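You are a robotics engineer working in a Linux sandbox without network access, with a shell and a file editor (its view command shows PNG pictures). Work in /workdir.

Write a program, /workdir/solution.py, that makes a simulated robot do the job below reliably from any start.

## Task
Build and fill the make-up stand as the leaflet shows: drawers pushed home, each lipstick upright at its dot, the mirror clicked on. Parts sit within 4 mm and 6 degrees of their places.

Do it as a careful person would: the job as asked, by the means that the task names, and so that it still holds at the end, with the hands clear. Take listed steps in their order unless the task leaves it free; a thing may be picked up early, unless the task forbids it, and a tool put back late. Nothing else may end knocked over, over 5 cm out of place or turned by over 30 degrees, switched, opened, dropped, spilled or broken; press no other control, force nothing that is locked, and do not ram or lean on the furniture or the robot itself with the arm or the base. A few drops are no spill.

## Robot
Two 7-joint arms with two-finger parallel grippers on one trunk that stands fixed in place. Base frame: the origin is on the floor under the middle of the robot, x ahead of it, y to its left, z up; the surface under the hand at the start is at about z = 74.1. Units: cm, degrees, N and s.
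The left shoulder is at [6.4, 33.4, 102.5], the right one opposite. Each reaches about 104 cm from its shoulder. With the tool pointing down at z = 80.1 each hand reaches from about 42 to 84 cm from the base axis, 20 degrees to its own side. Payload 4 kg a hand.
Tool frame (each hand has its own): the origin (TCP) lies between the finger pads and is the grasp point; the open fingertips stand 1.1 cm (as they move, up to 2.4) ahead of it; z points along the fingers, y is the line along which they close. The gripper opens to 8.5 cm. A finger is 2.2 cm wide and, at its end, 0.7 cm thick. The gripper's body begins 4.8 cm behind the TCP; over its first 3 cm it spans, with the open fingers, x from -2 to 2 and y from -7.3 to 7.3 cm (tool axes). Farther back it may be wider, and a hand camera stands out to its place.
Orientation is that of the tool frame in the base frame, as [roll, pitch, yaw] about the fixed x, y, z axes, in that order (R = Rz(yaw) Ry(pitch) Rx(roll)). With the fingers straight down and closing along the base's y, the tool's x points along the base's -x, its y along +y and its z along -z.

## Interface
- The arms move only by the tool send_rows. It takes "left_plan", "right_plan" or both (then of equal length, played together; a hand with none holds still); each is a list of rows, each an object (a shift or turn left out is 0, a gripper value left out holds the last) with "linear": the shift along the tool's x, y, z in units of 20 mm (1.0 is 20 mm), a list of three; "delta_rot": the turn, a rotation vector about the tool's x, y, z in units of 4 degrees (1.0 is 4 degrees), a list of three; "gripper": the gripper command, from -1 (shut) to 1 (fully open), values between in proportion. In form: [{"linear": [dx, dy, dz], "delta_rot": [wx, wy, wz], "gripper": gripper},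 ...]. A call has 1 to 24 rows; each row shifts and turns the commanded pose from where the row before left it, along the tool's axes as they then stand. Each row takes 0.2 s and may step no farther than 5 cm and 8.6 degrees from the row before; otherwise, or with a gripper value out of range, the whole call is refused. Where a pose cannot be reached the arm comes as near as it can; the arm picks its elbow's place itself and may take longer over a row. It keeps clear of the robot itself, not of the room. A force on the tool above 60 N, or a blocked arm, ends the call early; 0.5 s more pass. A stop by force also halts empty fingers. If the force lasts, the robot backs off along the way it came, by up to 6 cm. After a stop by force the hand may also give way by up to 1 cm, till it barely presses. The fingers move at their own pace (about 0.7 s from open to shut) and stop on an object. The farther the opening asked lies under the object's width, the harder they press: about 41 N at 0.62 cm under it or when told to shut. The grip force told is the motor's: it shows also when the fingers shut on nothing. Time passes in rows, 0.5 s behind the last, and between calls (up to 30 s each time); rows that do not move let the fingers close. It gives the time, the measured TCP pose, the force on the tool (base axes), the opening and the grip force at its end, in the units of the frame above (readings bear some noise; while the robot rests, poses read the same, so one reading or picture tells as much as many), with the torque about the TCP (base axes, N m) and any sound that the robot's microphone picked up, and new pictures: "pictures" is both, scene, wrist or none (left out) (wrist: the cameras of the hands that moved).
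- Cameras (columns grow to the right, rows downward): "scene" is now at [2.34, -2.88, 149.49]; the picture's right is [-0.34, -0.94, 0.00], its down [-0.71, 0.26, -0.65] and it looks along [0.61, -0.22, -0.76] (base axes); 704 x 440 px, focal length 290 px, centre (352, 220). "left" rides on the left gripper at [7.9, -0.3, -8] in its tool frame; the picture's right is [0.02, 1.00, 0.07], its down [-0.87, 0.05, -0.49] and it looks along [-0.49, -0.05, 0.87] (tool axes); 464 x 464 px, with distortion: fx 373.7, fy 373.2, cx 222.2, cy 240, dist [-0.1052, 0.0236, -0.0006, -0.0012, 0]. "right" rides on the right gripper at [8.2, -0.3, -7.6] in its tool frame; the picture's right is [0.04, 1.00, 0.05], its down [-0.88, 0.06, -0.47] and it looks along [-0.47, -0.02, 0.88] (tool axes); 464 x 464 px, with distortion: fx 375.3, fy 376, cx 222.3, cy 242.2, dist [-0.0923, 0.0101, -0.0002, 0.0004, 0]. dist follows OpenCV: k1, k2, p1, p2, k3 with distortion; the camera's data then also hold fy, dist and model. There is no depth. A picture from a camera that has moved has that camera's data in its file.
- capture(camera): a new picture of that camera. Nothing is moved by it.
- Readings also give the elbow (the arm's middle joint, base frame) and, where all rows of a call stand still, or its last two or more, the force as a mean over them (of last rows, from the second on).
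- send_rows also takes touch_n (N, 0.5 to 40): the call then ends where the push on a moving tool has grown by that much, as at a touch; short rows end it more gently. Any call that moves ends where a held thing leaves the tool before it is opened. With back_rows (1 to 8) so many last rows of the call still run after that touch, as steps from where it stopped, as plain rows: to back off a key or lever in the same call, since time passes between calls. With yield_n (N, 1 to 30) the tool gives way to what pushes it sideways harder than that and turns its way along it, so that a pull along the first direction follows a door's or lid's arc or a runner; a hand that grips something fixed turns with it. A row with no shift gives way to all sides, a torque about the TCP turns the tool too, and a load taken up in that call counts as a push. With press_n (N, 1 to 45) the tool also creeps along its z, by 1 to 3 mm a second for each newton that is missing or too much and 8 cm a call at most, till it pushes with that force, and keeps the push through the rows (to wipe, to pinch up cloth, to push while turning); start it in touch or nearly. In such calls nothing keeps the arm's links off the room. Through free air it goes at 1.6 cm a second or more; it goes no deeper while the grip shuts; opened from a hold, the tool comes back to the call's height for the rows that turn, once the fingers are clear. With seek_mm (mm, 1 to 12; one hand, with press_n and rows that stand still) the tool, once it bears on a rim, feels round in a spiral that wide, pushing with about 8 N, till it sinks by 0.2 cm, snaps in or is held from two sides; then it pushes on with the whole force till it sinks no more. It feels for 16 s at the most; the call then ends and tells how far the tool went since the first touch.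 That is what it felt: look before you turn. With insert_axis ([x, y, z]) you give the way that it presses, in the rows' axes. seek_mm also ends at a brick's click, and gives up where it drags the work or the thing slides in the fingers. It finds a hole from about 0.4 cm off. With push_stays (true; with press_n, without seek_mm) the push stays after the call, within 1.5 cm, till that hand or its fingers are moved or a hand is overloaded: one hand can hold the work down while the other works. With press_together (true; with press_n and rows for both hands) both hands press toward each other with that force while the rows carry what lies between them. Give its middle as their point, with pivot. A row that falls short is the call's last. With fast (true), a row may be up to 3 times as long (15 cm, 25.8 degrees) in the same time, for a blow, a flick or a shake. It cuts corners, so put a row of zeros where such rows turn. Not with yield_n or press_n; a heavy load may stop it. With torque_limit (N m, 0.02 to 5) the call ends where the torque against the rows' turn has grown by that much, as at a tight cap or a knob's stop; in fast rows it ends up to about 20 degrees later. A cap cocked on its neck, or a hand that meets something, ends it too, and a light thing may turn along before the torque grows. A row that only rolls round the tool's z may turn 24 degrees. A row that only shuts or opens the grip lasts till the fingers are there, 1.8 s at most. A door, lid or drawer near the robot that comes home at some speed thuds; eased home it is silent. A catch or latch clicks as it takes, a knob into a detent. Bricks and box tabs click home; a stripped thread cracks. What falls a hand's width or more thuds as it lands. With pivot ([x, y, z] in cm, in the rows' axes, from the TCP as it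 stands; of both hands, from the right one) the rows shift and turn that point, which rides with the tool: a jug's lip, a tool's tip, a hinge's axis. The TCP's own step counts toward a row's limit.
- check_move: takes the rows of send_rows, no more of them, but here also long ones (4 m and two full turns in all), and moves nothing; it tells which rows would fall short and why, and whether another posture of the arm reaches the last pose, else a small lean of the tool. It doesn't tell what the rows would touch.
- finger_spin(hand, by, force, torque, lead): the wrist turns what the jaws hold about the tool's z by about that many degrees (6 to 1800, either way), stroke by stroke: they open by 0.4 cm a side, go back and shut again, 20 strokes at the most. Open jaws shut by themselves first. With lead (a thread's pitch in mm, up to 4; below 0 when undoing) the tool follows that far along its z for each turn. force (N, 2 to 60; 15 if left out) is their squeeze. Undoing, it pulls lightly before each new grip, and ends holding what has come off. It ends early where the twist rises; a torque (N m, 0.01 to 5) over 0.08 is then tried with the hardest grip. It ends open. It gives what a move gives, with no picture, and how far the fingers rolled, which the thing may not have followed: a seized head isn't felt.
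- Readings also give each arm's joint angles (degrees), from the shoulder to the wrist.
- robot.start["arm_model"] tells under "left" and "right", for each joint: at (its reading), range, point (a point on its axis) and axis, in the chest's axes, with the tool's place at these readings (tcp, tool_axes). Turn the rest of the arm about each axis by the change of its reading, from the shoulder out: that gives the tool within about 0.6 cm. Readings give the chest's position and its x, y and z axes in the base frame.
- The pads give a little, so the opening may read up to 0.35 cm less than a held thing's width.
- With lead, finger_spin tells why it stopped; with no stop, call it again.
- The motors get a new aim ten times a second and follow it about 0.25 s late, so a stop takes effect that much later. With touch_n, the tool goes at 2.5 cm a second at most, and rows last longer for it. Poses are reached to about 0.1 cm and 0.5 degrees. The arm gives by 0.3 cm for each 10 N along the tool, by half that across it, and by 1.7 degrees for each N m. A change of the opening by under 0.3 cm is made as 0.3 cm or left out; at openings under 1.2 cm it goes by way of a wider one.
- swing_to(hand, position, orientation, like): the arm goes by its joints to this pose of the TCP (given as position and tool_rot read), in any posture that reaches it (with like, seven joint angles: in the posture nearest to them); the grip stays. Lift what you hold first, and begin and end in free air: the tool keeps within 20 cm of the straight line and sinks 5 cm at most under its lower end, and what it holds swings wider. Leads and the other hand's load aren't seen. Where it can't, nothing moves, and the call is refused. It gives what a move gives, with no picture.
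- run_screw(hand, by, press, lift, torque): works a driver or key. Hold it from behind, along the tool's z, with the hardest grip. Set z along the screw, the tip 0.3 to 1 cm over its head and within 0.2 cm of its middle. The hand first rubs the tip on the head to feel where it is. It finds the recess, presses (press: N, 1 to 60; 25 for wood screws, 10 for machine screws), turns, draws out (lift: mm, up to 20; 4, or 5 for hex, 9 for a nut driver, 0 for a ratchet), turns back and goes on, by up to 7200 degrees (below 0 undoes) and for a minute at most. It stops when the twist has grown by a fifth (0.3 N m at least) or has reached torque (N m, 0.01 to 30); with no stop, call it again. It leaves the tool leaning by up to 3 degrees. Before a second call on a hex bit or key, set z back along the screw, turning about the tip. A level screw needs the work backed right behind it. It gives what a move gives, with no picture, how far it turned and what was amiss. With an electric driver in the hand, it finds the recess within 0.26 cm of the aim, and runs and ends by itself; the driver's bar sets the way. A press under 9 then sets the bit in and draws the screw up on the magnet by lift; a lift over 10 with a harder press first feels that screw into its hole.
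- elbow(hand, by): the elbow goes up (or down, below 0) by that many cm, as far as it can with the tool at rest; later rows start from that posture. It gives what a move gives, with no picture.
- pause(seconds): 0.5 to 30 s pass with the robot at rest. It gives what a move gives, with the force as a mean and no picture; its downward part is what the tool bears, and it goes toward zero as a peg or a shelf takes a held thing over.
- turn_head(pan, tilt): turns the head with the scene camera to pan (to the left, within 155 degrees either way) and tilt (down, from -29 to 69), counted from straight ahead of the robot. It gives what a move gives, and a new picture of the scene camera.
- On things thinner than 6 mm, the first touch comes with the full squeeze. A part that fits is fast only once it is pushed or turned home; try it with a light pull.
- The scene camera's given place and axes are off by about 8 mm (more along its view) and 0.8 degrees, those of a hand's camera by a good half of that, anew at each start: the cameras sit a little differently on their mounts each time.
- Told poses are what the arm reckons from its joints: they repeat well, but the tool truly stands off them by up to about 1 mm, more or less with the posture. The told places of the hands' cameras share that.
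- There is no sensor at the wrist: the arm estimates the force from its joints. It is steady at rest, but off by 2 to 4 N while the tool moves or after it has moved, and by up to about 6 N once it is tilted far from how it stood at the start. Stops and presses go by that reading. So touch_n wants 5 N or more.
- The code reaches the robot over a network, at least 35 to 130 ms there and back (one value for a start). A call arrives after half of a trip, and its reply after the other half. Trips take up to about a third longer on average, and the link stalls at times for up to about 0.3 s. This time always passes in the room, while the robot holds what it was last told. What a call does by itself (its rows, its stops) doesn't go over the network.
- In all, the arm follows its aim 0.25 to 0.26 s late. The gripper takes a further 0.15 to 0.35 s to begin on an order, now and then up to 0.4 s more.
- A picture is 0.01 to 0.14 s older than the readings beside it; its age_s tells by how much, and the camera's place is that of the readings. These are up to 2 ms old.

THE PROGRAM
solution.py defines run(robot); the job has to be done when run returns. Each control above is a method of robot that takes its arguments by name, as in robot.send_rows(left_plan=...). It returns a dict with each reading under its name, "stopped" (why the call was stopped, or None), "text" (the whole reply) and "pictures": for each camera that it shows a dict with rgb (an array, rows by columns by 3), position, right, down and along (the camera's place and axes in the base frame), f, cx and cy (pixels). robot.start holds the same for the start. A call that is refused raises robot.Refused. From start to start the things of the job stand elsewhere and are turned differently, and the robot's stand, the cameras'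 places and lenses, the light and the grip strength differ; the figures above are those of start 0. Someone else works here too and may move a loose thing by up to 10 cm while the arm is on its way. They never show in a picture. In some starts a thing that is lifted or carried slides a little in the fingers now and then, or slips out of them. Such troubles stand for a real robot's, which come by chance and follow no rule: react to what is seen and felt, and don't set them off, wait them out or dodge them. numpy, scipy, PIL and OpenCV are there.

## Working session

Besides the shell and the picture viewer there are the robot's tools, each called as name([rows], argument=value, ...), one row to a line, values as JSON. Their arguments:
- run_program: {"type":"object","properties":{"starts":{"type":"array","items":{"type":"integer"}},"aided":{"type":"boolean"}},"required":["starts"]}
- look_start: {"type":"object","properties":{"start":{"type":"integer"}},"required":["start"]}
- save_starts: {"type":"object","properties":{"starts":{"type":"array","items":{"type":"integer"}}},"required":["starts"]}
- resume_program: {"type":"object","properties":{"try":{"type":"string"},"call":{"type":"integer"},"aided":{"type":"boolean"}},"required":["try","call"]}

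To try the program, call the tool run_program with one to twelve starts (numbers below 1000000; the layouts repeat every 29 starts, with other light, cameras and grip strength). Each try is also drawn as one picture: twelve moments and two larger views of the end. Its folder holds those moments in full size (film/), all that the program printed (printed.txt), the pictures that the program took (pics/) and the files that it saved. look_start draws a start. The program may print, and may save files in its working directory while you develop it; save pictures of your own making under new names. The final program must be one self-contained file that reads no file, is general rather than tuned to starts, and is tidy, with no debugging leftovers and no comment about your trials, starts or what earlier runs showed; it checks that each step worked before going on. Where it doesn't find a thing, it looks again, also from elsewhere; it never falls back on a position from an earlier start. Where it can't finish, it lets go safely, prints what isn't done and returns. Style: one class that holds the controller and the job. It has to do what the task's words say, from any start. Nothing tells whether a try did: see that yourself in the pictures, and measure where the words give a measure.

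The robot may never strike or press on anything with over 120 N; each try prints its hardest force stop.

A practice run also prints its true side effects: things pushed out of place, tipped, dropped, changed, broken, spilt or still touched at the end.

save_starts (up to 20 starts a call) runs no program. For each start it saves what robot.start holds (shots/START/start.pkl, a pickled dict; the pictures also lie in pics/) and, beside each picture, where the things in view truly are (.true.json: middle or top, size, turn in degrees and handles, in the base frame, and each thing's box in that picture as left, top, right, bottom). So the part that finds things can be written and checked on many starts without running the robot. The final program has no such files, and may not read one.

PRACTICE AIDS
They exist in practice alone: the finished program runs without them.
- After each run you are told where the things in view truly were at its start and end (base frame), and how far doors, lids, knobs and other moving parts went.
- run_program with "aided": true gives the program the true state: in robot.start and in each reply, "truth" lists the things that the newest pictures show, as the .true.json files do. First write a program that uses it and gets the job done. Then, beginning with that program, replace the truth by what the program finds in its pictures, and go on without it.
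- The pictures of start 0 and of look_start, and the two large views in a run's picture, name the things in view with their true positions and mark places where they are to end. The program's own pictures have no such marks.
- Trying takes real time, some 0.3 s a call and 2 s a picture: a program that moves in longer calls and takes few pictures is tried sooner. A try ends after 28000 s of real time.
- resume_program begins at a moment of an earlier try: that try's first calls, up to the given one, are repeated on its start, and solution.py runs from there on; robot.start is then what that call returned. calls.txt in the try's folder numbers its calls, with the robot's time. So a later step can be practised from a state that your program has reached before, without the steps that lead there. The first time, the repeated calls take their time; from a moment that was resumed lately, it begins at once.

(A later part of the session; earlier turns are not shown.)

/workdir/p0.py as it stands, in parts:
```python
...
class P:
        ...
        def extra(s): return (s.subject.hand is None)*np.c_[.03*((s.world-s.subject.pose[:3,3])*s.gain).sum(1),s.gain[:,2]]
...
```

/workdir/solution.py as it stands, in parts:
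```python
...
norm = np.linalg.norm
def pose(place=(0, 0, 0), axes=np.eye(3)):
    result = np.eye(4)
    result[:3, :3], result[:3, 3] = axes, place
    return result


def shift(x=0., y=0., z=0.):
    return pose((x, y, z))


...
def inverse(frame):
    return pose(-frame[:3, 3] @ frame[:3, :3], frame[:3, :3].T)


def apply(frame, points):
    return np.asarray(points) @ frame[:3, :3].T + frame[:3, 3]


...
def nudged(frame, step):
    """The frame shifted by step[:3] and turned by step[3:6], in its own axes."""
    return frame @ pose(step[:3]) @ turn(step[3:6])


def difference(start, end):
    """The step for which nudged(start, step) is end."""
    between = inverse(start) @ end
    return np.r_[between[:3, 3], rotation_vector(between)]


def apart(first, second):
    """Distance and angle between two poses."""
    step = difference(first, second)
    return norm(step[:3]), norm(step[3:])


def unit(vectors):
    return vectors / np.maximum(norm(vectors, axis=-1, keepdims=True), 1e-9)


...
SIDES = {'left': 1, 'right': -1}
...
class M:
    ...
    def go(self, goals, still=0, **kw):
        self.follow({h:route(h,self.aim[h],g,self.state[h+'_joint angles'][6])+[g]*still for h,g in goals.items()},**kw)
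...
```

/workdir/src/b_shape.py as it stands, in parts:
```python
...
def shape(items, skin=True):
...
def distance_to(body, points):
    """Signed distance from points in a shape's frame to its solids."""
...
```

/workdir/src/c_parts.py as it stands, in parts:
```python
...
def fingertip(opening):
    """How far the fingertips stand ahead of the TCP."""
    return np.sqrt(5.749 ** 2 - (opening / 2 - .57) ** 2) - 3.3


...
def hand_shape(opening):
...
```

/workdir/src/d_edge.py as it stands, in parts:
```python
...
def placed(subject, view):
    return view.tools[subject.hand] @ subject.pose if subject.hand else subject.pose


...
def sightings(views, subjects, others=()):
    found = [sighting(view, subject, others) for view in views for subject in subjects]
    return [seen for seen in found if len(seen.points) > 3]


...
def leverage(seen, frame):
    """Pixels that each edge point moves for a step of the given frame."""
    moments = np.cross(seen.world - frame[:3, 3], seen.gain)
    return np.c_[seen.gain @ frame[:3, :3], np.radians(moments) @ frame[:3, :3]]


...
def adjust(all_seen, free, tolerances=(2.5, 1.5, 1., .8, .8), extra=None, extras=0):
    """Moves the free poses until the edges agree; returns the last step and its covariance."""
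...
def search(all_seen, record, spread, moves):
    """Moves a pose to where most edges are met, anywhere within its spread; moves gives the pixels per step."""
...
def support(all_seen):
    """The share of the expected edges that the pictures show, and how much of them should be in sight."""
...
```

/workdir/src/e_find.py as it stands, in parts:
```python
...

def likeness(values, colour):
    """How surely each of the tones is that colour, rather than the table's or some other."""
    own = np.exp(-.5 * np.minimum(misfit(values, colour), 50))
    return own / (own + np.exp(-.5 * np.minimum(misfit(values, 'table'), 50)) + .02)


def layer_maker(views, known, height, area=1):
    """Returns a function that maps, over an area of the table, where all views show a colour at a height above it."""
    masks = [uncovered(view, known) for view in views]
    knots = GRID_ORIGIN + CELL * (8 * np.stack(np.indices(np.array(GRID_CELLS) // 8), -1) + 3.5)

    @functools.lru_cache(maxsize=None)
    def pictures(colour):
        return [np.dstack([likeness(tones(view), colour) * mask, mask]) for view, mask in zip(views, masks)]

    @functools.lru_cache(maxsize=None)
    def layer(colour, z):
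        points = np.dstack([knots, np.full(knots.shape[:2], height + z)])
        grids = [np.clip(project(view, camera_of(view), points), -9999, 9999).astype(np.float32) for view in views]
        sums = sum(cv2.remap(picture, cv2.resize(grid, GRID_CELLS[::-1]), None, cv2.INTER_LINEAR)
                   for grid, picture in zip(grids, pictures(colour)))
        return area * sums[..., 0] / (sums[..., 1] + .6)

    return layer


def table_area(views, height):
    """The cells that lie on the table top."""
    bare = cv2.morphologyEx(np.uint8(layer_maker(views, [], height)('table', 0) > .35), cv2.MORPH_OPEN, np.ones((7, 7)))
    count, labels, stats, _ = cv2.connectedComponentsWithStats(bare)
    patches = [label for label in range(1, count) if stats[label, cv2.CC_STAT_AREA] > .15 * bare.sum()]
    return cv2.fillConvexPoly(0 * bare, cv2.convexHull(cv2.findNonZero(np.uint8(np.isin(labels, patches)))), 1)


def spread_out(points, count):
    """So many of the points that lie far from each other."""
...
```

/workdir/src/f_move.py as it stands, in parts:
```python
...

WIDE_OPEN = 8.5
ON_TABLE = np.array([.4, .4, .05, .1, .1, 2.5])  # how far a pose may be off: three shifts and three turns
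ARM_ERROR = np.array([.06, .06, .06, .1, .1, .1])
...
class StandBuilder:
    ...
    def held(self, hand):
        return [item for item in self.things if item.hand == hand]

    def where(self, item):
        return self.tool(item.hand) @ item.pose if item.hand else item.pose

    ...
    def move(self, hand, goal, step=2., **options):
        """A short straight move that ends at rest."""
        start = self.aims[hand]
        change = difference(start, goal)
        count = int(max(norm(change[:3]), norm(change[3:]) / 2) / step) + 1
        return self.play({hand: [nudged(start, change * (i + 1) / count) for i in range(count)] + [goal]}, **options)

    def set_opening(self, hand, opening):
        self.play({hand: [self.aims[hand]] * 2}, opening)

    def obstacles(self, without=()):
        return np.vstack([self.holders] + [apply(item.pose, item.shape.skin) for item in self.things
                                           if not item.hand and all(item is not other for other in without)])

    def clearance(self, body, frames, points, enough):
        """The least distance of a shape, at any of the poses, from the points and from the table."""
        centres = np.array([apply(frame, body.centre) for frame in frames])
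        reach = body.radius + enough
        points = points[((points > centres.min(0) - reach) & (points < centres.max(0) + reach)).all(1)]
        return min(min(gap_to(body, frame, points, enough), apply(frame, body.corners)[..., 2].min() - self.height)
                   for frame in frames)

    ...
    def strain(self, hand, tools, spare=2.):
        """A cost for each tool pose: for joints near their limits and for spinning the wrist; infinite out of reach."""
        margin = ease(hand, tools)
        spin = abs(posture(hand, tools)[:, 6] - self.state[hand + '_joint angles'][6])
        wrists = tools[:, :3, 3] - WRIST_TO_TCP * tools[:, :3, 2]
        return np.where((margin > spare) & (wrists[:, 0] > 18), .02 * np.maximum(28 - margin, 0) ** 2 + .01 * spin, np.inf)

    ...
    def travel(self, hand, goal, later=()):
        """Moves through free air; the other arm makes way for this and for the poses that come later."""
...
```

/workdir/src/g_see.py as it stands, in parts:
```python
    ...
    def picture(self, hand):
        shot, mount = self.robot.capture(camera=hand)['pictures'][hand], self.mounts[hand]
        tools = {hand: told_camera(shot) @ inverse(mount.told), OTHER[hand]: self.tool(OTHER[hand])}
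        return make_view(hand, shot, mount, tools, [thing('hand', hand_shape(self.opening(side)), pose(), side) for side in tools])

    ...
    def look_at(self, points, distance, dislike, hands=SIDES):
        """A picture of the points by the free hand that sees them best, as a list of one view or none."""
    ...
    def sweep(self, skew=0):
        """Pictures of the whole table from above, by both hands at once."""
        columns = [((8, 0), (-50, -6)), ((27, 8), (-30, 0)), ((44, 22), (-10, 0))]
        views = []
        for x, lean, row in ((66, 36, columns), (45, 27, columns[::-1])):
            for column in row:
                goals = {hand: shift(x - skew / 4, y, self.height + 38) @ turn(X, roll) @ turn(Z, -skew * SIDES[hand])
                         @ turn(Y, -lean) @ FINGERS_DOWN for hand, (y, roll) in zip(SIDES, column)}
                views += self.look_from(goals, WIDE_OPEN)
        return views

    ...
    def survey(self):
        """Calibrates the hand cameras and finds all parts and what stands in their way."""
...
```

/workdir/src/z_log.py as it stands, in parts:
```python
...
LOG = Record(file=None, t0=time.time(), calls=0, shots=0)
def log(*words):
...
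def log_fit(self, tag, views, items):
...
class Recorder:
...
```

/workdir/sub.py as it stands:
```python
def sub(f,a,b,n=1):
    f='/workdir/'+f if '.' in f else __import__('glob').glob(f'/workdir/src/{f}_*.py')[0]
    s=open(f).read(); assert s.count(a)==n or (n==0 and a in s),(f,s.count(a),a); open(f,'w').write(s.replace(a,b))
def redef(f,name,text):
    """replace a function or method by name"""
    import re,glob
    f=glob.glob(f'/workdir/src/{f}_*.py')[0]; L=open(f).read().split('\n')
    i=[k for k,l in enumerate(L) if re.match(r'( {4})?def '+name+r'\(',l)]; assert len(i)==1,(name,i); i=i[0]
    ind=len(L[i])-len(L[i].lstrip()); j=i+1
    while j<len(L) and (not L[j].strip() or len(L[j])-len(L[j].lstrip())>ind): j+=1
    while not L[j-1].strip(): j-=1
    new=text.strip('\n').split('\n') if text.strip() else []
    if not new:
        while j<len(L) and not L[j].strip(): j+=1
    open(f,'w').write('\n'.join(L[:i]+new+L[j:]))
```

View /workdir/v/a.jpg

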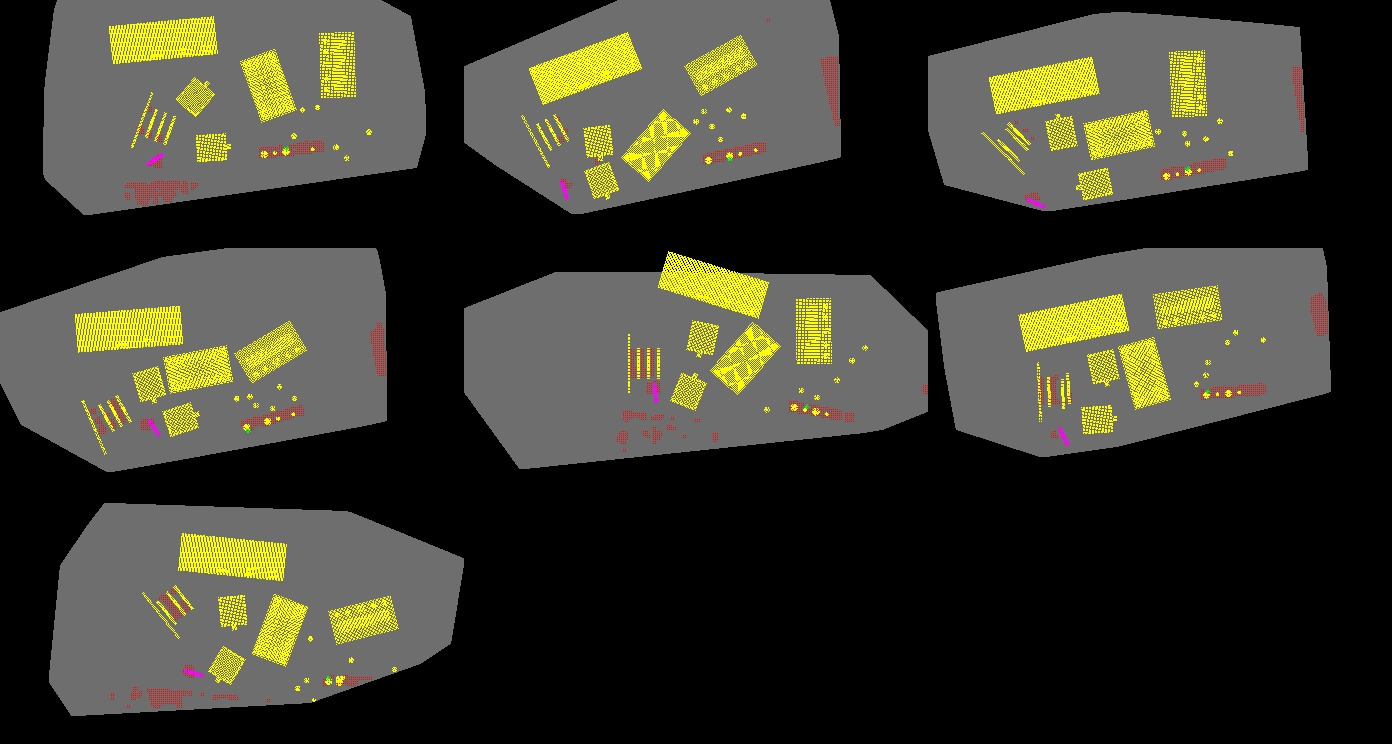

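```bash
cd /workdir && python - <<'E'
from sub import *
redef('e','likeness','''
def likeness(values, colour):
    """How surely each of the tones is that colour, rather than the table's, a rival's or some other."""
    def closeness(name):
        middle, spread = np.float32(COLOURS[name])
        return np.exp(-.5 * np.minimum((values - middle) ** 2 @ spread ** -2, 50))

    rivals = SHADES if colour in SHADES else ('brass', 'dark') if colour == 'brass' else (colour,)
    return closeness(colour) / (sum(map(closeness, rivals)) + closeness('table') + .02)
''')
redef('e','misfit','')
sub('e',"height, area=1):","height, area=1, doubt=.6):")
sub('e',"(sums[..., 1] + .6)","(sums[..., 1] + doubt)")
sub('e',"""    bare = cv2.morphologyEx(np.uint8(layer_maker(views, [], height)('table', 0) > .35), cv2.MORPH_OPEN, np.ones((7, 7)))
""","""    bare = np.uint8(layer_maker(views, [], height, doubt=.05)('table', 0) > .42)
    bare = cv2.morphologyEx(bare, cv2.MORPH_OPEN, np.ones((7, 7)))
""")
sub('g',"[((8, 0), (-50, -6)), ((27, 8), (-30, 0)), ((44, 22), (-10, 0))]","[((8, 0), (-52, -4)), ((28, 10), (-34, -3)), ((44, 20), (-12, 0))]")
E
cat > src/h_hold.py <<'E'

    # ------------------------------------------------------------ measuring

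    def shift_stand(self, change, but=None):
        for part in self.stand:
            if part is not but:
                part.pose = change @ part.pose

    def measure(self, views, items, spreads):
        """Fits things to close views, as the first view's arm reckons; returns the support of each."""
        free = [(item, self.spread(item, spread), item.pose) for item, spread in zip(items, spreads)]
        for item, spread, _ in free:
            all_seen = sightings(views, [item], self.things)
            if all_seen:
                search(all_seen, item, spread, lambda seen: leverage(seen, placed(seen.subject, seen.view)))
        errors = [(view.error, ARM_ERROR, pose()) for view in views[1:]]
        for tolerances in ((3, 2, 1.5), (1.2, 1, .8, .8)):
            all_seen = sightings(views, items, self.things)
            adjust(all_seen, free + errors, tolerances)
        shares = [support([seen for seen in all_seen if seen.subject is item])[0] for item in items]
        log('measure', *[w for (i, _, p), s in zip(free, shares) for w in (i.name, s, difference(p, i.pose))], *[difference(pose(), v.error.pose) for v in views[1:]])  #D
        log_fit(self, items[0].name.split()[0], views, items)  #D
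        return shares

    def landmark(self):
        """The part by which the whole stand is placed: the deck once it is on, else the base."""
        return [part for part in self.stand if part.name in ('base', 'deck')][-1]

    def measure_at_stand(self, views, items, spreads):
        landmark = self.landmark()
        before = landmark.pose
        *shares, share = self.measure(views, items + [landmark], spreads + [ON_TABLE / [2, 2, 1, 1, 1, 3]])
        if share < .4:
            landmark.pose = before
            raise RuntimeError('the stand is not where it was')
        for part in self.stand:
            if all(part is not item for item in items + [landmark]):
                part.pose = landmark.pose @ inverse(before) @ part.pose
        return shares

    def both_views(self, hand, part, low_end=99):
        """A picture of a part by the hand that works on it, and one from the side by the other hand."""
        tool = self.tool(hand)
        points = apply(self.where(part), spread_out(part.shape.skin[part.shape.skin[:, 2] < low_end], 60))
        own_ray = unit(points.mean(0) - (tool @ self.mounts[hand].told)[:3, 3])

        def dislike(rays):
            return 14 * (1 - abs(rays @ tool[:3, 1])) + 20 * (rays @ own_ray) ** 2

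        aside = self.look_at(points, 20 + part.shape.radius, dislike, [OTHER[hand]])
        return [self.picture(hand)] + aside

    # ------------------------------------------------------------ planning grips

    def grip_frame(self, grip):
        """The tool's pose in the part's frame."""
        return pose(grip.point * self.scale) @ grip.axes @ shift(z=1 - fingertip(grip.width * self.scale))

    def fit_hand(self, part, frame, grip, points):
        """What it costs to have the hand on a part at a pose, and the opening to come and go with."""
        tool, width = frame @ self.grip_frame(grip), grip.width * self.scale
        lifted = [shift(z=rise) @ tool for rise in (0, 2.5, 5)]
        shut = self.clearance(hand_shape(round(width, 1)), lifted, points, 1.5)
        best = -1., None
        for play in (1.2, .7, .35) if shut > .08 else ():
            opening = round(width + 2 * play, 1)
            body, way_in = hand_shape(opening), [tool @ shift(z=-back) for back in (0, 1.5, 3.5, STAND_OFF)]
            around = self.clearance(body, way_in, points, 1.5)
            own = self.clearance(body, way_in, apply(frame, part.shape.skin), play)
            best = max(best, (min(around, shut, 1.3 * own), opening))
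            if around > play:
                break
        return (2.5 / best[0] if best[0] > .08 else np.inf), best[1]

    def holds_cleanly(self, part, grip):
        """Whether only the pads touch the part in this grip."""
        points = apply(inverse(self.grip_frame(grip)), part.shape.skin)
        width = grip.width * self.scale
        beyond = (abs(points[:, 1]) > width / 2 + .06) | (points[:, 2] < -4.2)
        return distance_to(hand_shape(round(width, 1)), points[beyond]).min(initial=1) > .25

    def grip_options(self, part, starts, ends, hands=SIDES):
        """All grips with which a hand reaches a part at one of the starts and one of the ends, the cheapest first."""
        kind, options = self.kinds[part.name], []
        frames = np.array([self.grip_frame(grip) for grip in kind.grips])
        poses = [(np.array(places)[:, None] @ kind.turns).reshape(-1, 4, 4) for places in (starts, ends)]
        for hand in hands:
            strains = [self.strain(hand, (places @ frames[:, None]).reshape(-1, 4, 4)).reshape(len(frames), -1)
                       for places in poses]
            options += [Record(hand=hand, grip=grip, poses=poses, strains=pair, cost=grip.cost + sum(map(np.min, pair)))
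                        for grip, *pair in zip(kind.grips, *strains)]
        return sorted((option for option in options if option.cost < np.inf), key=lambda option: option.cost)

    def plan_grip(self, part, ends, extra=lambda grip, end: 0., hands=SIDES):
        """The best hand and grip to take a part to one of the end poses, or None; extra adds to their costs."""
        points, best = self.obstacles([part]), None

        def cheapest(option, which, limit):
            found = None
            for index in np.argsort(option.strains[which]):
                frame, cost = option.poses[which][index], option.strains[which][index]
                if cost >= limit:
                    break
                cost += extra(option.grip, frame) if which else 0
                if cost < limit:
                    squeeze, opening = self.fit_hand(part, frame, option.grip, points)
                    if cost + squeeze - 1.7 < limit:
                        limit, found = cost + squeeze - 1.7, Record(pose=frame, opening=opening, cost=cost + squeeze - 1.7)
            return found

        for option in self.grip_options(part, [part.pose], ends, hands):
            limit = (best.cost if best else np.inf) - option.grip.cost
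            if option.cost - option.grip.cost < limit and self.holds_cleanly(part, option.grip):
                start = cheapest(option, 0, limit - option.strains[1].min())
                end = start and cheapest(option, 1, limit - start.cost)
                if end:
                    best = Record(hand=option.hand, grip=option.grip, frame=self.grip_frame(option.grip), start=start,
                                  end=end, cost=option.grip.cost + start.cost + end.cost)
        log('plan', part.name, *([best.hand, best.grip.point, best.grip.lean, 'cost', best.cost, best.start.cost, best.end.cost, 'open', best.start.opening, best.end.opening] if best else [None]))  #D
        return best

    # ------------------------------------------------------------ taking and putting

    def pick_up(self, part, plan):
        hand, turned = plan.hand, inverse(part.pose) @ plan.start.pose
        goal = plan.start.pose @ plan.frame
        self.set_opening(hand, plan.start.opening)
        self.travel(hand, goal @ shift(z=-STAND_OFF), [goal, shift(z=8) @ goal])
        upward = abs(part.pose[2, :3])
        if self.measure([self.picture(hand)], [part], [np.r_[.3 - .28 * upward, .3 + 2 * upward]])[0] < .4:
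            raise RuntimeError(f'the {part.name} is not where it was')
        part.pose = part.pose @ turned
        goal = part.pose @ plan.frame
        self.move(hand, goal @ shift(z=-4.5))
        stopped = self.move(hand, goal, touch_n=9)
        if stopped and apart(self.tool(hand), goal)[0] > .5:
            self.move(hand, goal @ shift(z=-STAND_OFF))
            raise RuntimeError(f'the fingers met something on their way to the {part.name}')
        self.set_opening(hand, 0)
        if abs(self.opening(hand) + .1 - plan.grip.width * self.scale) > .35 or self.opening(hand) < .06:
            self.let_go(hand, plan.start.opening)
            raise RuntimeError(f'the fingers did not close on the {part.name}')
        sliding = difference(plan.frame, inverse(part.pose) @ self.tool(hand)) * [1, 0, 1, 0, 1, 0]
        part.pose, part.hand = inverse(nudged(plan.frame, sliding)), hand
        self.move(hand, shift(z=part.sunk + 3) @ self.aims[hand], step=.8)
        part.sunk = 0.
        self.check_held(part)

    def check_held(self, part):
        if self.opening(part.hand) < .06:
            raise RuntimeError(f'the {part.name} has slipped out of the fingers')

    def let_go(self, hand, opening):
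        self.set_opening(hand, opening)
        for part in self.held(hand):
            part.pose, part.hand = self.where(part), None
        self.move(hand, self.aims[hand] @ shift(z=-STAND_OFF), step=1.2)

    def in_hand_spread(self, plan):
        closing = plan.grip.closing
        return np.r_[.25 - .19 * closing, .6 + 2 * closing]

    def lower(self, hand, goal, depth):
        """Lowers a held part by the depth of its seat; returns how far it stops short."""
        self.move(hand, shift(z=depth + 1) @ goal)
        self.move(hand, shift(z=depth + .4) @ goal, step=.3)
        lag = self.aims[hand] @ inverse(self.tool(hand))
        self.move(hand, lag @ shift(z=-.06) @ goal, step=.22, touch_n=7)
        return self.tool(hand)[2, 3] - goal[2, 3]

    def insert(self, part, plan):
        """Lowers a held part into its seat in the stand and lets go."""
        hand, depth = plan.hand, self.kinds[part.name].depth * self.scale
        seat = inverse(part.host.pose) @ plan.end.pose
        goal = plan.end.pose @ inverse(part.pose)
        self.travel(hand, shift(z=depth + 1.8) @ goal, [goal, goal @ shift(z=-STAND_OFF)])
        for attempt in range(4):
            self.check_held(part)
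            self.measure_at_stand(self.both_views(hand, part, 3.5), [part], [self.in_hand_spread(plan)])
            goal = part.host.pose @ seat @ inverse(part.pose)
            short = self.lower(hand, goal, depth)
            log('short', part.name, short)  #D
            if short < .22:
                return self.let_go(hand, plan.end.opening)
            self.move(hand, shift(z=depth + 1.2) @ goal, step=.8)
        raise RuntimeError(f'the {part.name} does not go in')

    def misplacement(self, part, hand):
        """Looks at a part in the stand; returns the step from its seat to where it is."""
        share, = self.measure_at_stand(self.both_views(hand, part), [part], [[.15, .15, .15, 2, 2, 2]])
        if share < .4:
            raise RuntimeError(f'the {part.name} is not in its place')
        steps = [difference(part.host.pose @ part.seat, part.pose @ turned) for turned in self.kinds[part.name].turns]
        step = self.spread(part, min(steps, key=lambda step: norm(step[3:])))
        log('PLACED', part.name, step)  #D
        return step
E
cat > src/m_job.py <<'E'

    def named(self, name):
        return [item for item in self.things if item.name == name]

    def test(self):
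        self.survey()
        self.stand = [self.base]
        s = self.scale
        def put(part, host, x, y, z):
            part.host, part.seat = host, shift(x * s, y * s, z * s)
            plan = self.plan_grip(part, [host.pose @ part.seat])
            self.pick_up(part, plan)
            self.insert(part, plan)
            self.misplacement(part, plan.hand)
            self.stand.append(part)
        for part, x in zip(self.named('upright'), SLOTS):
            put(part, self.base, x, SLOT_Y, BASE_TOP - TAB)
        put(self.named('back panel')[0], self.base, 0, GROOVE_Y, BASE_TOP - TAB)
        deck = self.named('deck')[0]
        put(deck, self.base, 0, SLOT_Y, BASE_TOP + STOREY)
        for shade, x in zip(SHADES, HOLES):
            put(self.named(shade + ' lipstick')[0], deck, x, HOLE_Y, DECK_TOP)
        for name in CUPS:
            for part, x in zip(self.named(name), CUPS[name]):
                put(part, deck, x, CUP_Y, DECK_TOP)
        put(self.named('post')[0], deck, 0, CUP_Y, DECK_TOP)
        put(self.named('mirror')[0], self.named('post')[0], 0, 0, POST_TOP)
E
sed -i 's/^WIDE_OPEN = 8.5/WIDE_OPEN = 8.5\nSTAND_OFF = 7.  # from how far back the hand closes in on a part/' src/f_move.py
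cat > build.py <<'E'
import glob,sys,re
src=''.join(open(f).read() for f in sorted(glob.glob('/workdir/src/[a-y]_*.py')) if 't_mot' not in f)
if 'final' in sys.argv:
    src=''.join(l for l in src.splitlines(True) if not l.rstrip().endswith('#D'))
else:
    entry=(sys.argv[1:] or ['work'])[0]
    src+=open('/workdir/src/z_log.py').read()+(open('/workdir/extra.py').read() if entry!='work' else '')+f'''

def run(robot):
    LOG.file = open('log.txt', 'w'); LOG.t0 = time.time()
    builder = StandBuilder(Recorder(robot))
    try:
        builder.{entry}()
    except Exception:
        log(traceback.format_exc()); print(traceback.format_exc()[-400:])
    print('calls', LOG.calls, 'real', round(time.time() - LOG.t0))
'''
open('/workdir/solution.py','w').write(src); compile(src,'solution.py','exec'); print(len(src.splitlines()),'lines')
E
touch extra.py; python build.py test
```

```text
1454 lines
```

run_program(starts=[20], aided=true)

```text
start 20: the program ran to its end; ended at 61 s after 31 calls; force stops 0; side effects: none; picture: runs/012_start20/film.png
truly, at the start (base frame, cm): make-up stand base middle [56.9, 1.9, 75.2], turned -152.0 degrees; upright panel middle [53.9, 44.8, 78.4], turned 119.0 degrees; upright panel middle [55.8, 41.6, 78.4], turned 119.0 degrees; upright panel middle [57.6, 38.3, 78.4], turned 119.0 degrees; white back panel middle [52.1, 48.1, 78.0], turned 29.0 degrees; pink drawer middle [46.4, 18.9, 77.2], turned -123.0 degrees; pink drawer middle [63.4, 22.3, 77.2], turned 95.0 degrees; top deck middle [82.2, -13.0, 76.3], turned 17.0 degrees; ruby lipstick middle [59.8, -13.9, 78.0], turned -53.0 degrees; rose lipstick middle [58.6, -19.8, 78.0], turned -61.0 degrees; coral lipstick middle [68.4, -51.2, 78.0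], turned -146.0 degrees; plum lipstick middle [56.9, -34.7, 78.0], turned -58.0 degrees; cocoa lipstick middle [56.0, -12.4, 78.0], turned 167.0 degrees; onyx lipstick middle [74.7, -31.0, 78.0], turned -76.0 degrees; black powder brush middle [46.4, -17.4, 81.2], turned 127.0 degrees; teal shadow brush middle [50.8, -35.6, 80.5], turned -90.0 degrees
truly, at the end (base frame, cm): make-up stand base middle [56.9, 1.9, 75.2], turned -152.0 degrees; upright panel middle [53.9, 44.8, 78.4], turned 119.0 degrees; upright panel middle [55.8, 41.6, 78.4], turned 119.0 degrees; upright panel middle [57.6, 38.3, 78.4], turned 119.0 degrees; pink drawer middle [46.4, 18.9, 77.2], turned -123.0 degrees; pink drawer middle [63.4, 22.3, 77.2], turned 95.0 degrees; top deck middle [82.2, -13.0, 76.3], turned 17.0 degrees; ruby lipstick middle [59.8, -13.9, 78.0], turned -53.0 degrees; rose lipstick middle [58.6, -19.8, 78.0], turned -61.0 degrees; coral lipstick middle [68.4, -51.2, 78.0], turned -146.0 degrees; plum lipstick middle [56.9, -34.7, 78.0], turned -58.0 degrees; cocoa lipstick middle [56.0, -12.4, 78.0], turned 167.0 degrees; onyx lipstick middle [74.7, -31.0, 78.0], turned -76.0 degrees; black powder brush middle [46.4, -17.4, 81.2], turned 127.0 degrees; teal shadow brush middle [50.8, -35.6, 80.5], turned -90.0 degrees; teal shadow brush middle [49.4, -29.7, 80.5], turned 139.0 degrees
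(np.array([place]), distance, dislike, hands)
             ~~~~~~~~~~~~^^^^^^^^^^^^^^^^^^^^^^^^^^^^^^^^^^^^^^^^^^^^^
  File "solution.py", line 991, in look_at
    self.travel(hand, tool)
    ~~~~~~~~~~~^^^^^^^^^^^^
  File "solution.py", line 947, in travel
    raise RuntimeError(f'the {hand} arm did not arrive: {stopped or "out of reach"}')
RuntimeError: the left arm did not arrive: out of reach

calls 31 real 56
```

```bash
cd /workdir && ls src && wc -l src/* && cat build.py && cat runs/012_start20/log.txt | tail -60
```

```text
a_geo.py
b_shape.py
c_parts.py
d_edge.py
e_find.py
f_move.py
g_see.py
h_hold.py
m_job.py
t_mot.py
z_log.py
  174 src/a_geo.py
  142 src/b_shape.py
  134 src/c_parts.py
  207 src/d_edge.py
  149 src/e_find.py
  145 src/f_move.py
  205 src/g_see.py
  196 src/h_hold.py
   27 src/m_job.py
   28 src/t_mot.py
   65 src/z_log.py
 1472 total
import glob,sys,re
src=''.join(open(f).read() for f in sorted(glob.glob('/workdir/src/[a-y]_*.py')) if 't_mot' not in f)
if 'final' in sys.argv:
    src=''.join(l for l in src.splitlines(True) if not l.rstrip().endswith('#D'))
else:
    entry=(sys.argv[1:] or ['work'])[0]
    src+=open('/workdir/src/z_log.py').read()+(open('/workdir/extra.py').read() if entry!='work' else '')+f'''

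def run(robot):
    LOG.file = open('log.txt', 'w'); LOG.t0 = time.time()
    builder = StandBuilder(Recorder(robot))
    try:
        builder.{entry}()
    except Exception:
        log(traceback.format_exc()); print(traceback.format_exc()[-400:])
    print('calls', LOG.calls, 'real', round(time.time() - LOG.t0))
'''
open('/workdir/solution.py','w').write(src); compile(src,'solution.py','exec'); print(len(src.splitlines()),'lines')
2 4s    . l 26 [57.99 15.98 112.01] err [-0.01 -0.02 0.01] 0.20 F [0.4 1.4 -0.5] open 2.52  
2 4s    . r 27 [57.96 -29.97 112.02] err [-0.04 0.03 0.02] 0.10 F [0.5 0.6 1.2] open 2.49  
5 6s    . l 6 [65.94 8.02 112.05] err [-0.06 0.02 0.05] 0.33 F [1.6 1.6 -1.6] open 8.51  
5 6s    . r 9 [66.01 -51.99 112.05] err [0.01 0.01 0.05] 0.38 F [2.6 2.6 -0.6] open 8.51  
8 8s    . l 8 [65.93 28.1 112.06] err [-0.07 0.1 0.06] 0.20 F [0.7 1.2 -2.2] open 8.51  
8 8s    . r 8 [65.97 -33.95 111.99] err [-0.03 0.05 -0.01] 0.33 F [0.4 1.6 1.1] open 8.51  
11 10s    . l 7 [65.84 44.06 112.01] err [-0.16 0.06 0.01] 0.09 F [0.9 0.6 -3.4] open 8.51  
11 10s    . r 8 [66 -11.97 111.94] err [0 0.03 -0.06] 0.14 F [0.9 3.1 2.1] open 8.51  
14 12s    . l 8 [44.82 43.97 111.97] err [-0.18 -0.03 -0.03] 0.23 F [0.9 1.1 -1.5] open 8.51  
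14 12s    . r 8 [44.94 -12.01 111.98] err [-0.06 -0.01 -0.02] 0.43 F [2.8 0.8 1.3] open 8.51  
17 14s    . l 7 [44.86 27.99 111.94] err [-0.14 -0.01 -0.06] 0.43 F [1.4 0.6 -0.8] open 8.51  
17 14s    . r 8 [44.95 -34 112.04] err [-0.05 0 0.04] 0.16 F [1.3 2.8 -0.1] open 8.51  
20 17s    . l 8 [44.99 7.98 111.99] err [-0.01 -0.02 -0.01] 0.26 F [1.3 0.7 -1.4] open 8.51  
20 17s    . r 8 [45.02 -52 112.03] err [0.02 0 0.03] 0.19 F [1.2 4.4 2.1] open 8.51  
22 19s likeliest base 0.57 6 [57.47 2.43 74.74]
22 24s likeliest deck 0.51 19 [82.43 -13.38 74.46]
22 25s likeliest drawer 0.61 6 [47.25 18.55 74.13]
22 27s likeliest drawer 0.64 12 [62.81 22.46 74.52]
22 28s calibrated 24.67 74.59 [0.14 -0.34 0.66 0.02 0.38 -0.23] [0.06 0.26 -0.12 -0.16 -0.49 -0.05] 0.83 0.91
22 29s likeliest base 0.86 6 [56.91 1.97 74.61]
22 31s likeliest deck 0.78 6 [82.25 -13.32 74.59]
22 33s likeliest drawer 0.87 6 [62.39 22.26 74.59]
22 34s likeliest drawer 0.79 6 [47.09 18.42 74.6]
22 35s likeliest leaflet 0.62 6 [76.9 31.75 74.88]
23 44s    . r 6 [39.99 -43.94 110.01] err [-0.01 0.06 0.01] 0.20 F [0.3 0.9 1.6] open 8.51  
23 44s look_at left 29.26
24 46s    . l 11 [47.78 -9.26 94.89] err [0.02 0.02 -0.02] 0.20 F [0.7 1.2 -2.1] open 8.51  
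25 47s look_at left 29.35
26 49s    . l 14 [58.34 11.79 97.51] err [-0.01 0.02 0] 0.29 F [0.7 1 -0.3] open 8.51  
27 50s look_at left 35.41
31 56s    . l 79 [40.75 2.78 96.63] err [-0.08 0.01 2.96] 82.10 F [2.3 0.2 -2.1] open 8.51  
31 56s Traceback (most recent call last):
  File "solution.py", line 1451, in run
    builder.test()
    ~~~~~~~~~~~~^^
  File "solution.py", line 1358, in test
    self.survey()
    ~~~~~~~~~~~^^
  File "solution.py", line 1143, in survey
    views += self.look_round(self.base.pose[:3, 3], 34, 3, [hand])
             ~~~~~~~~~~~~~~~^^^^^^^^^^^^^^^^^^^^^^^^^^^^^^^^^^^^^^
  File "solution.py", line 1004, in look_round
    views += self.look_at(np.array([place]), distance, dislike, hands)
             ~~~~~~~~~~~~^^^^^^^^^^^^^^^^^^^^^^^^^^^^^^^^^^^^^^^^^^^^^
  File "solution.py", line 991, in look_at
    self.travel(hand, tool)
    ~~~~~~~~~~~^^^^^^^^^^^^
  File "solution.py", line 947, in travel
    raise RuntimeError(f'the {hand} arm did not arrive: {stopped or "out of reach"}')
RuntimeError: the left arm did not arrive: out of reach
```

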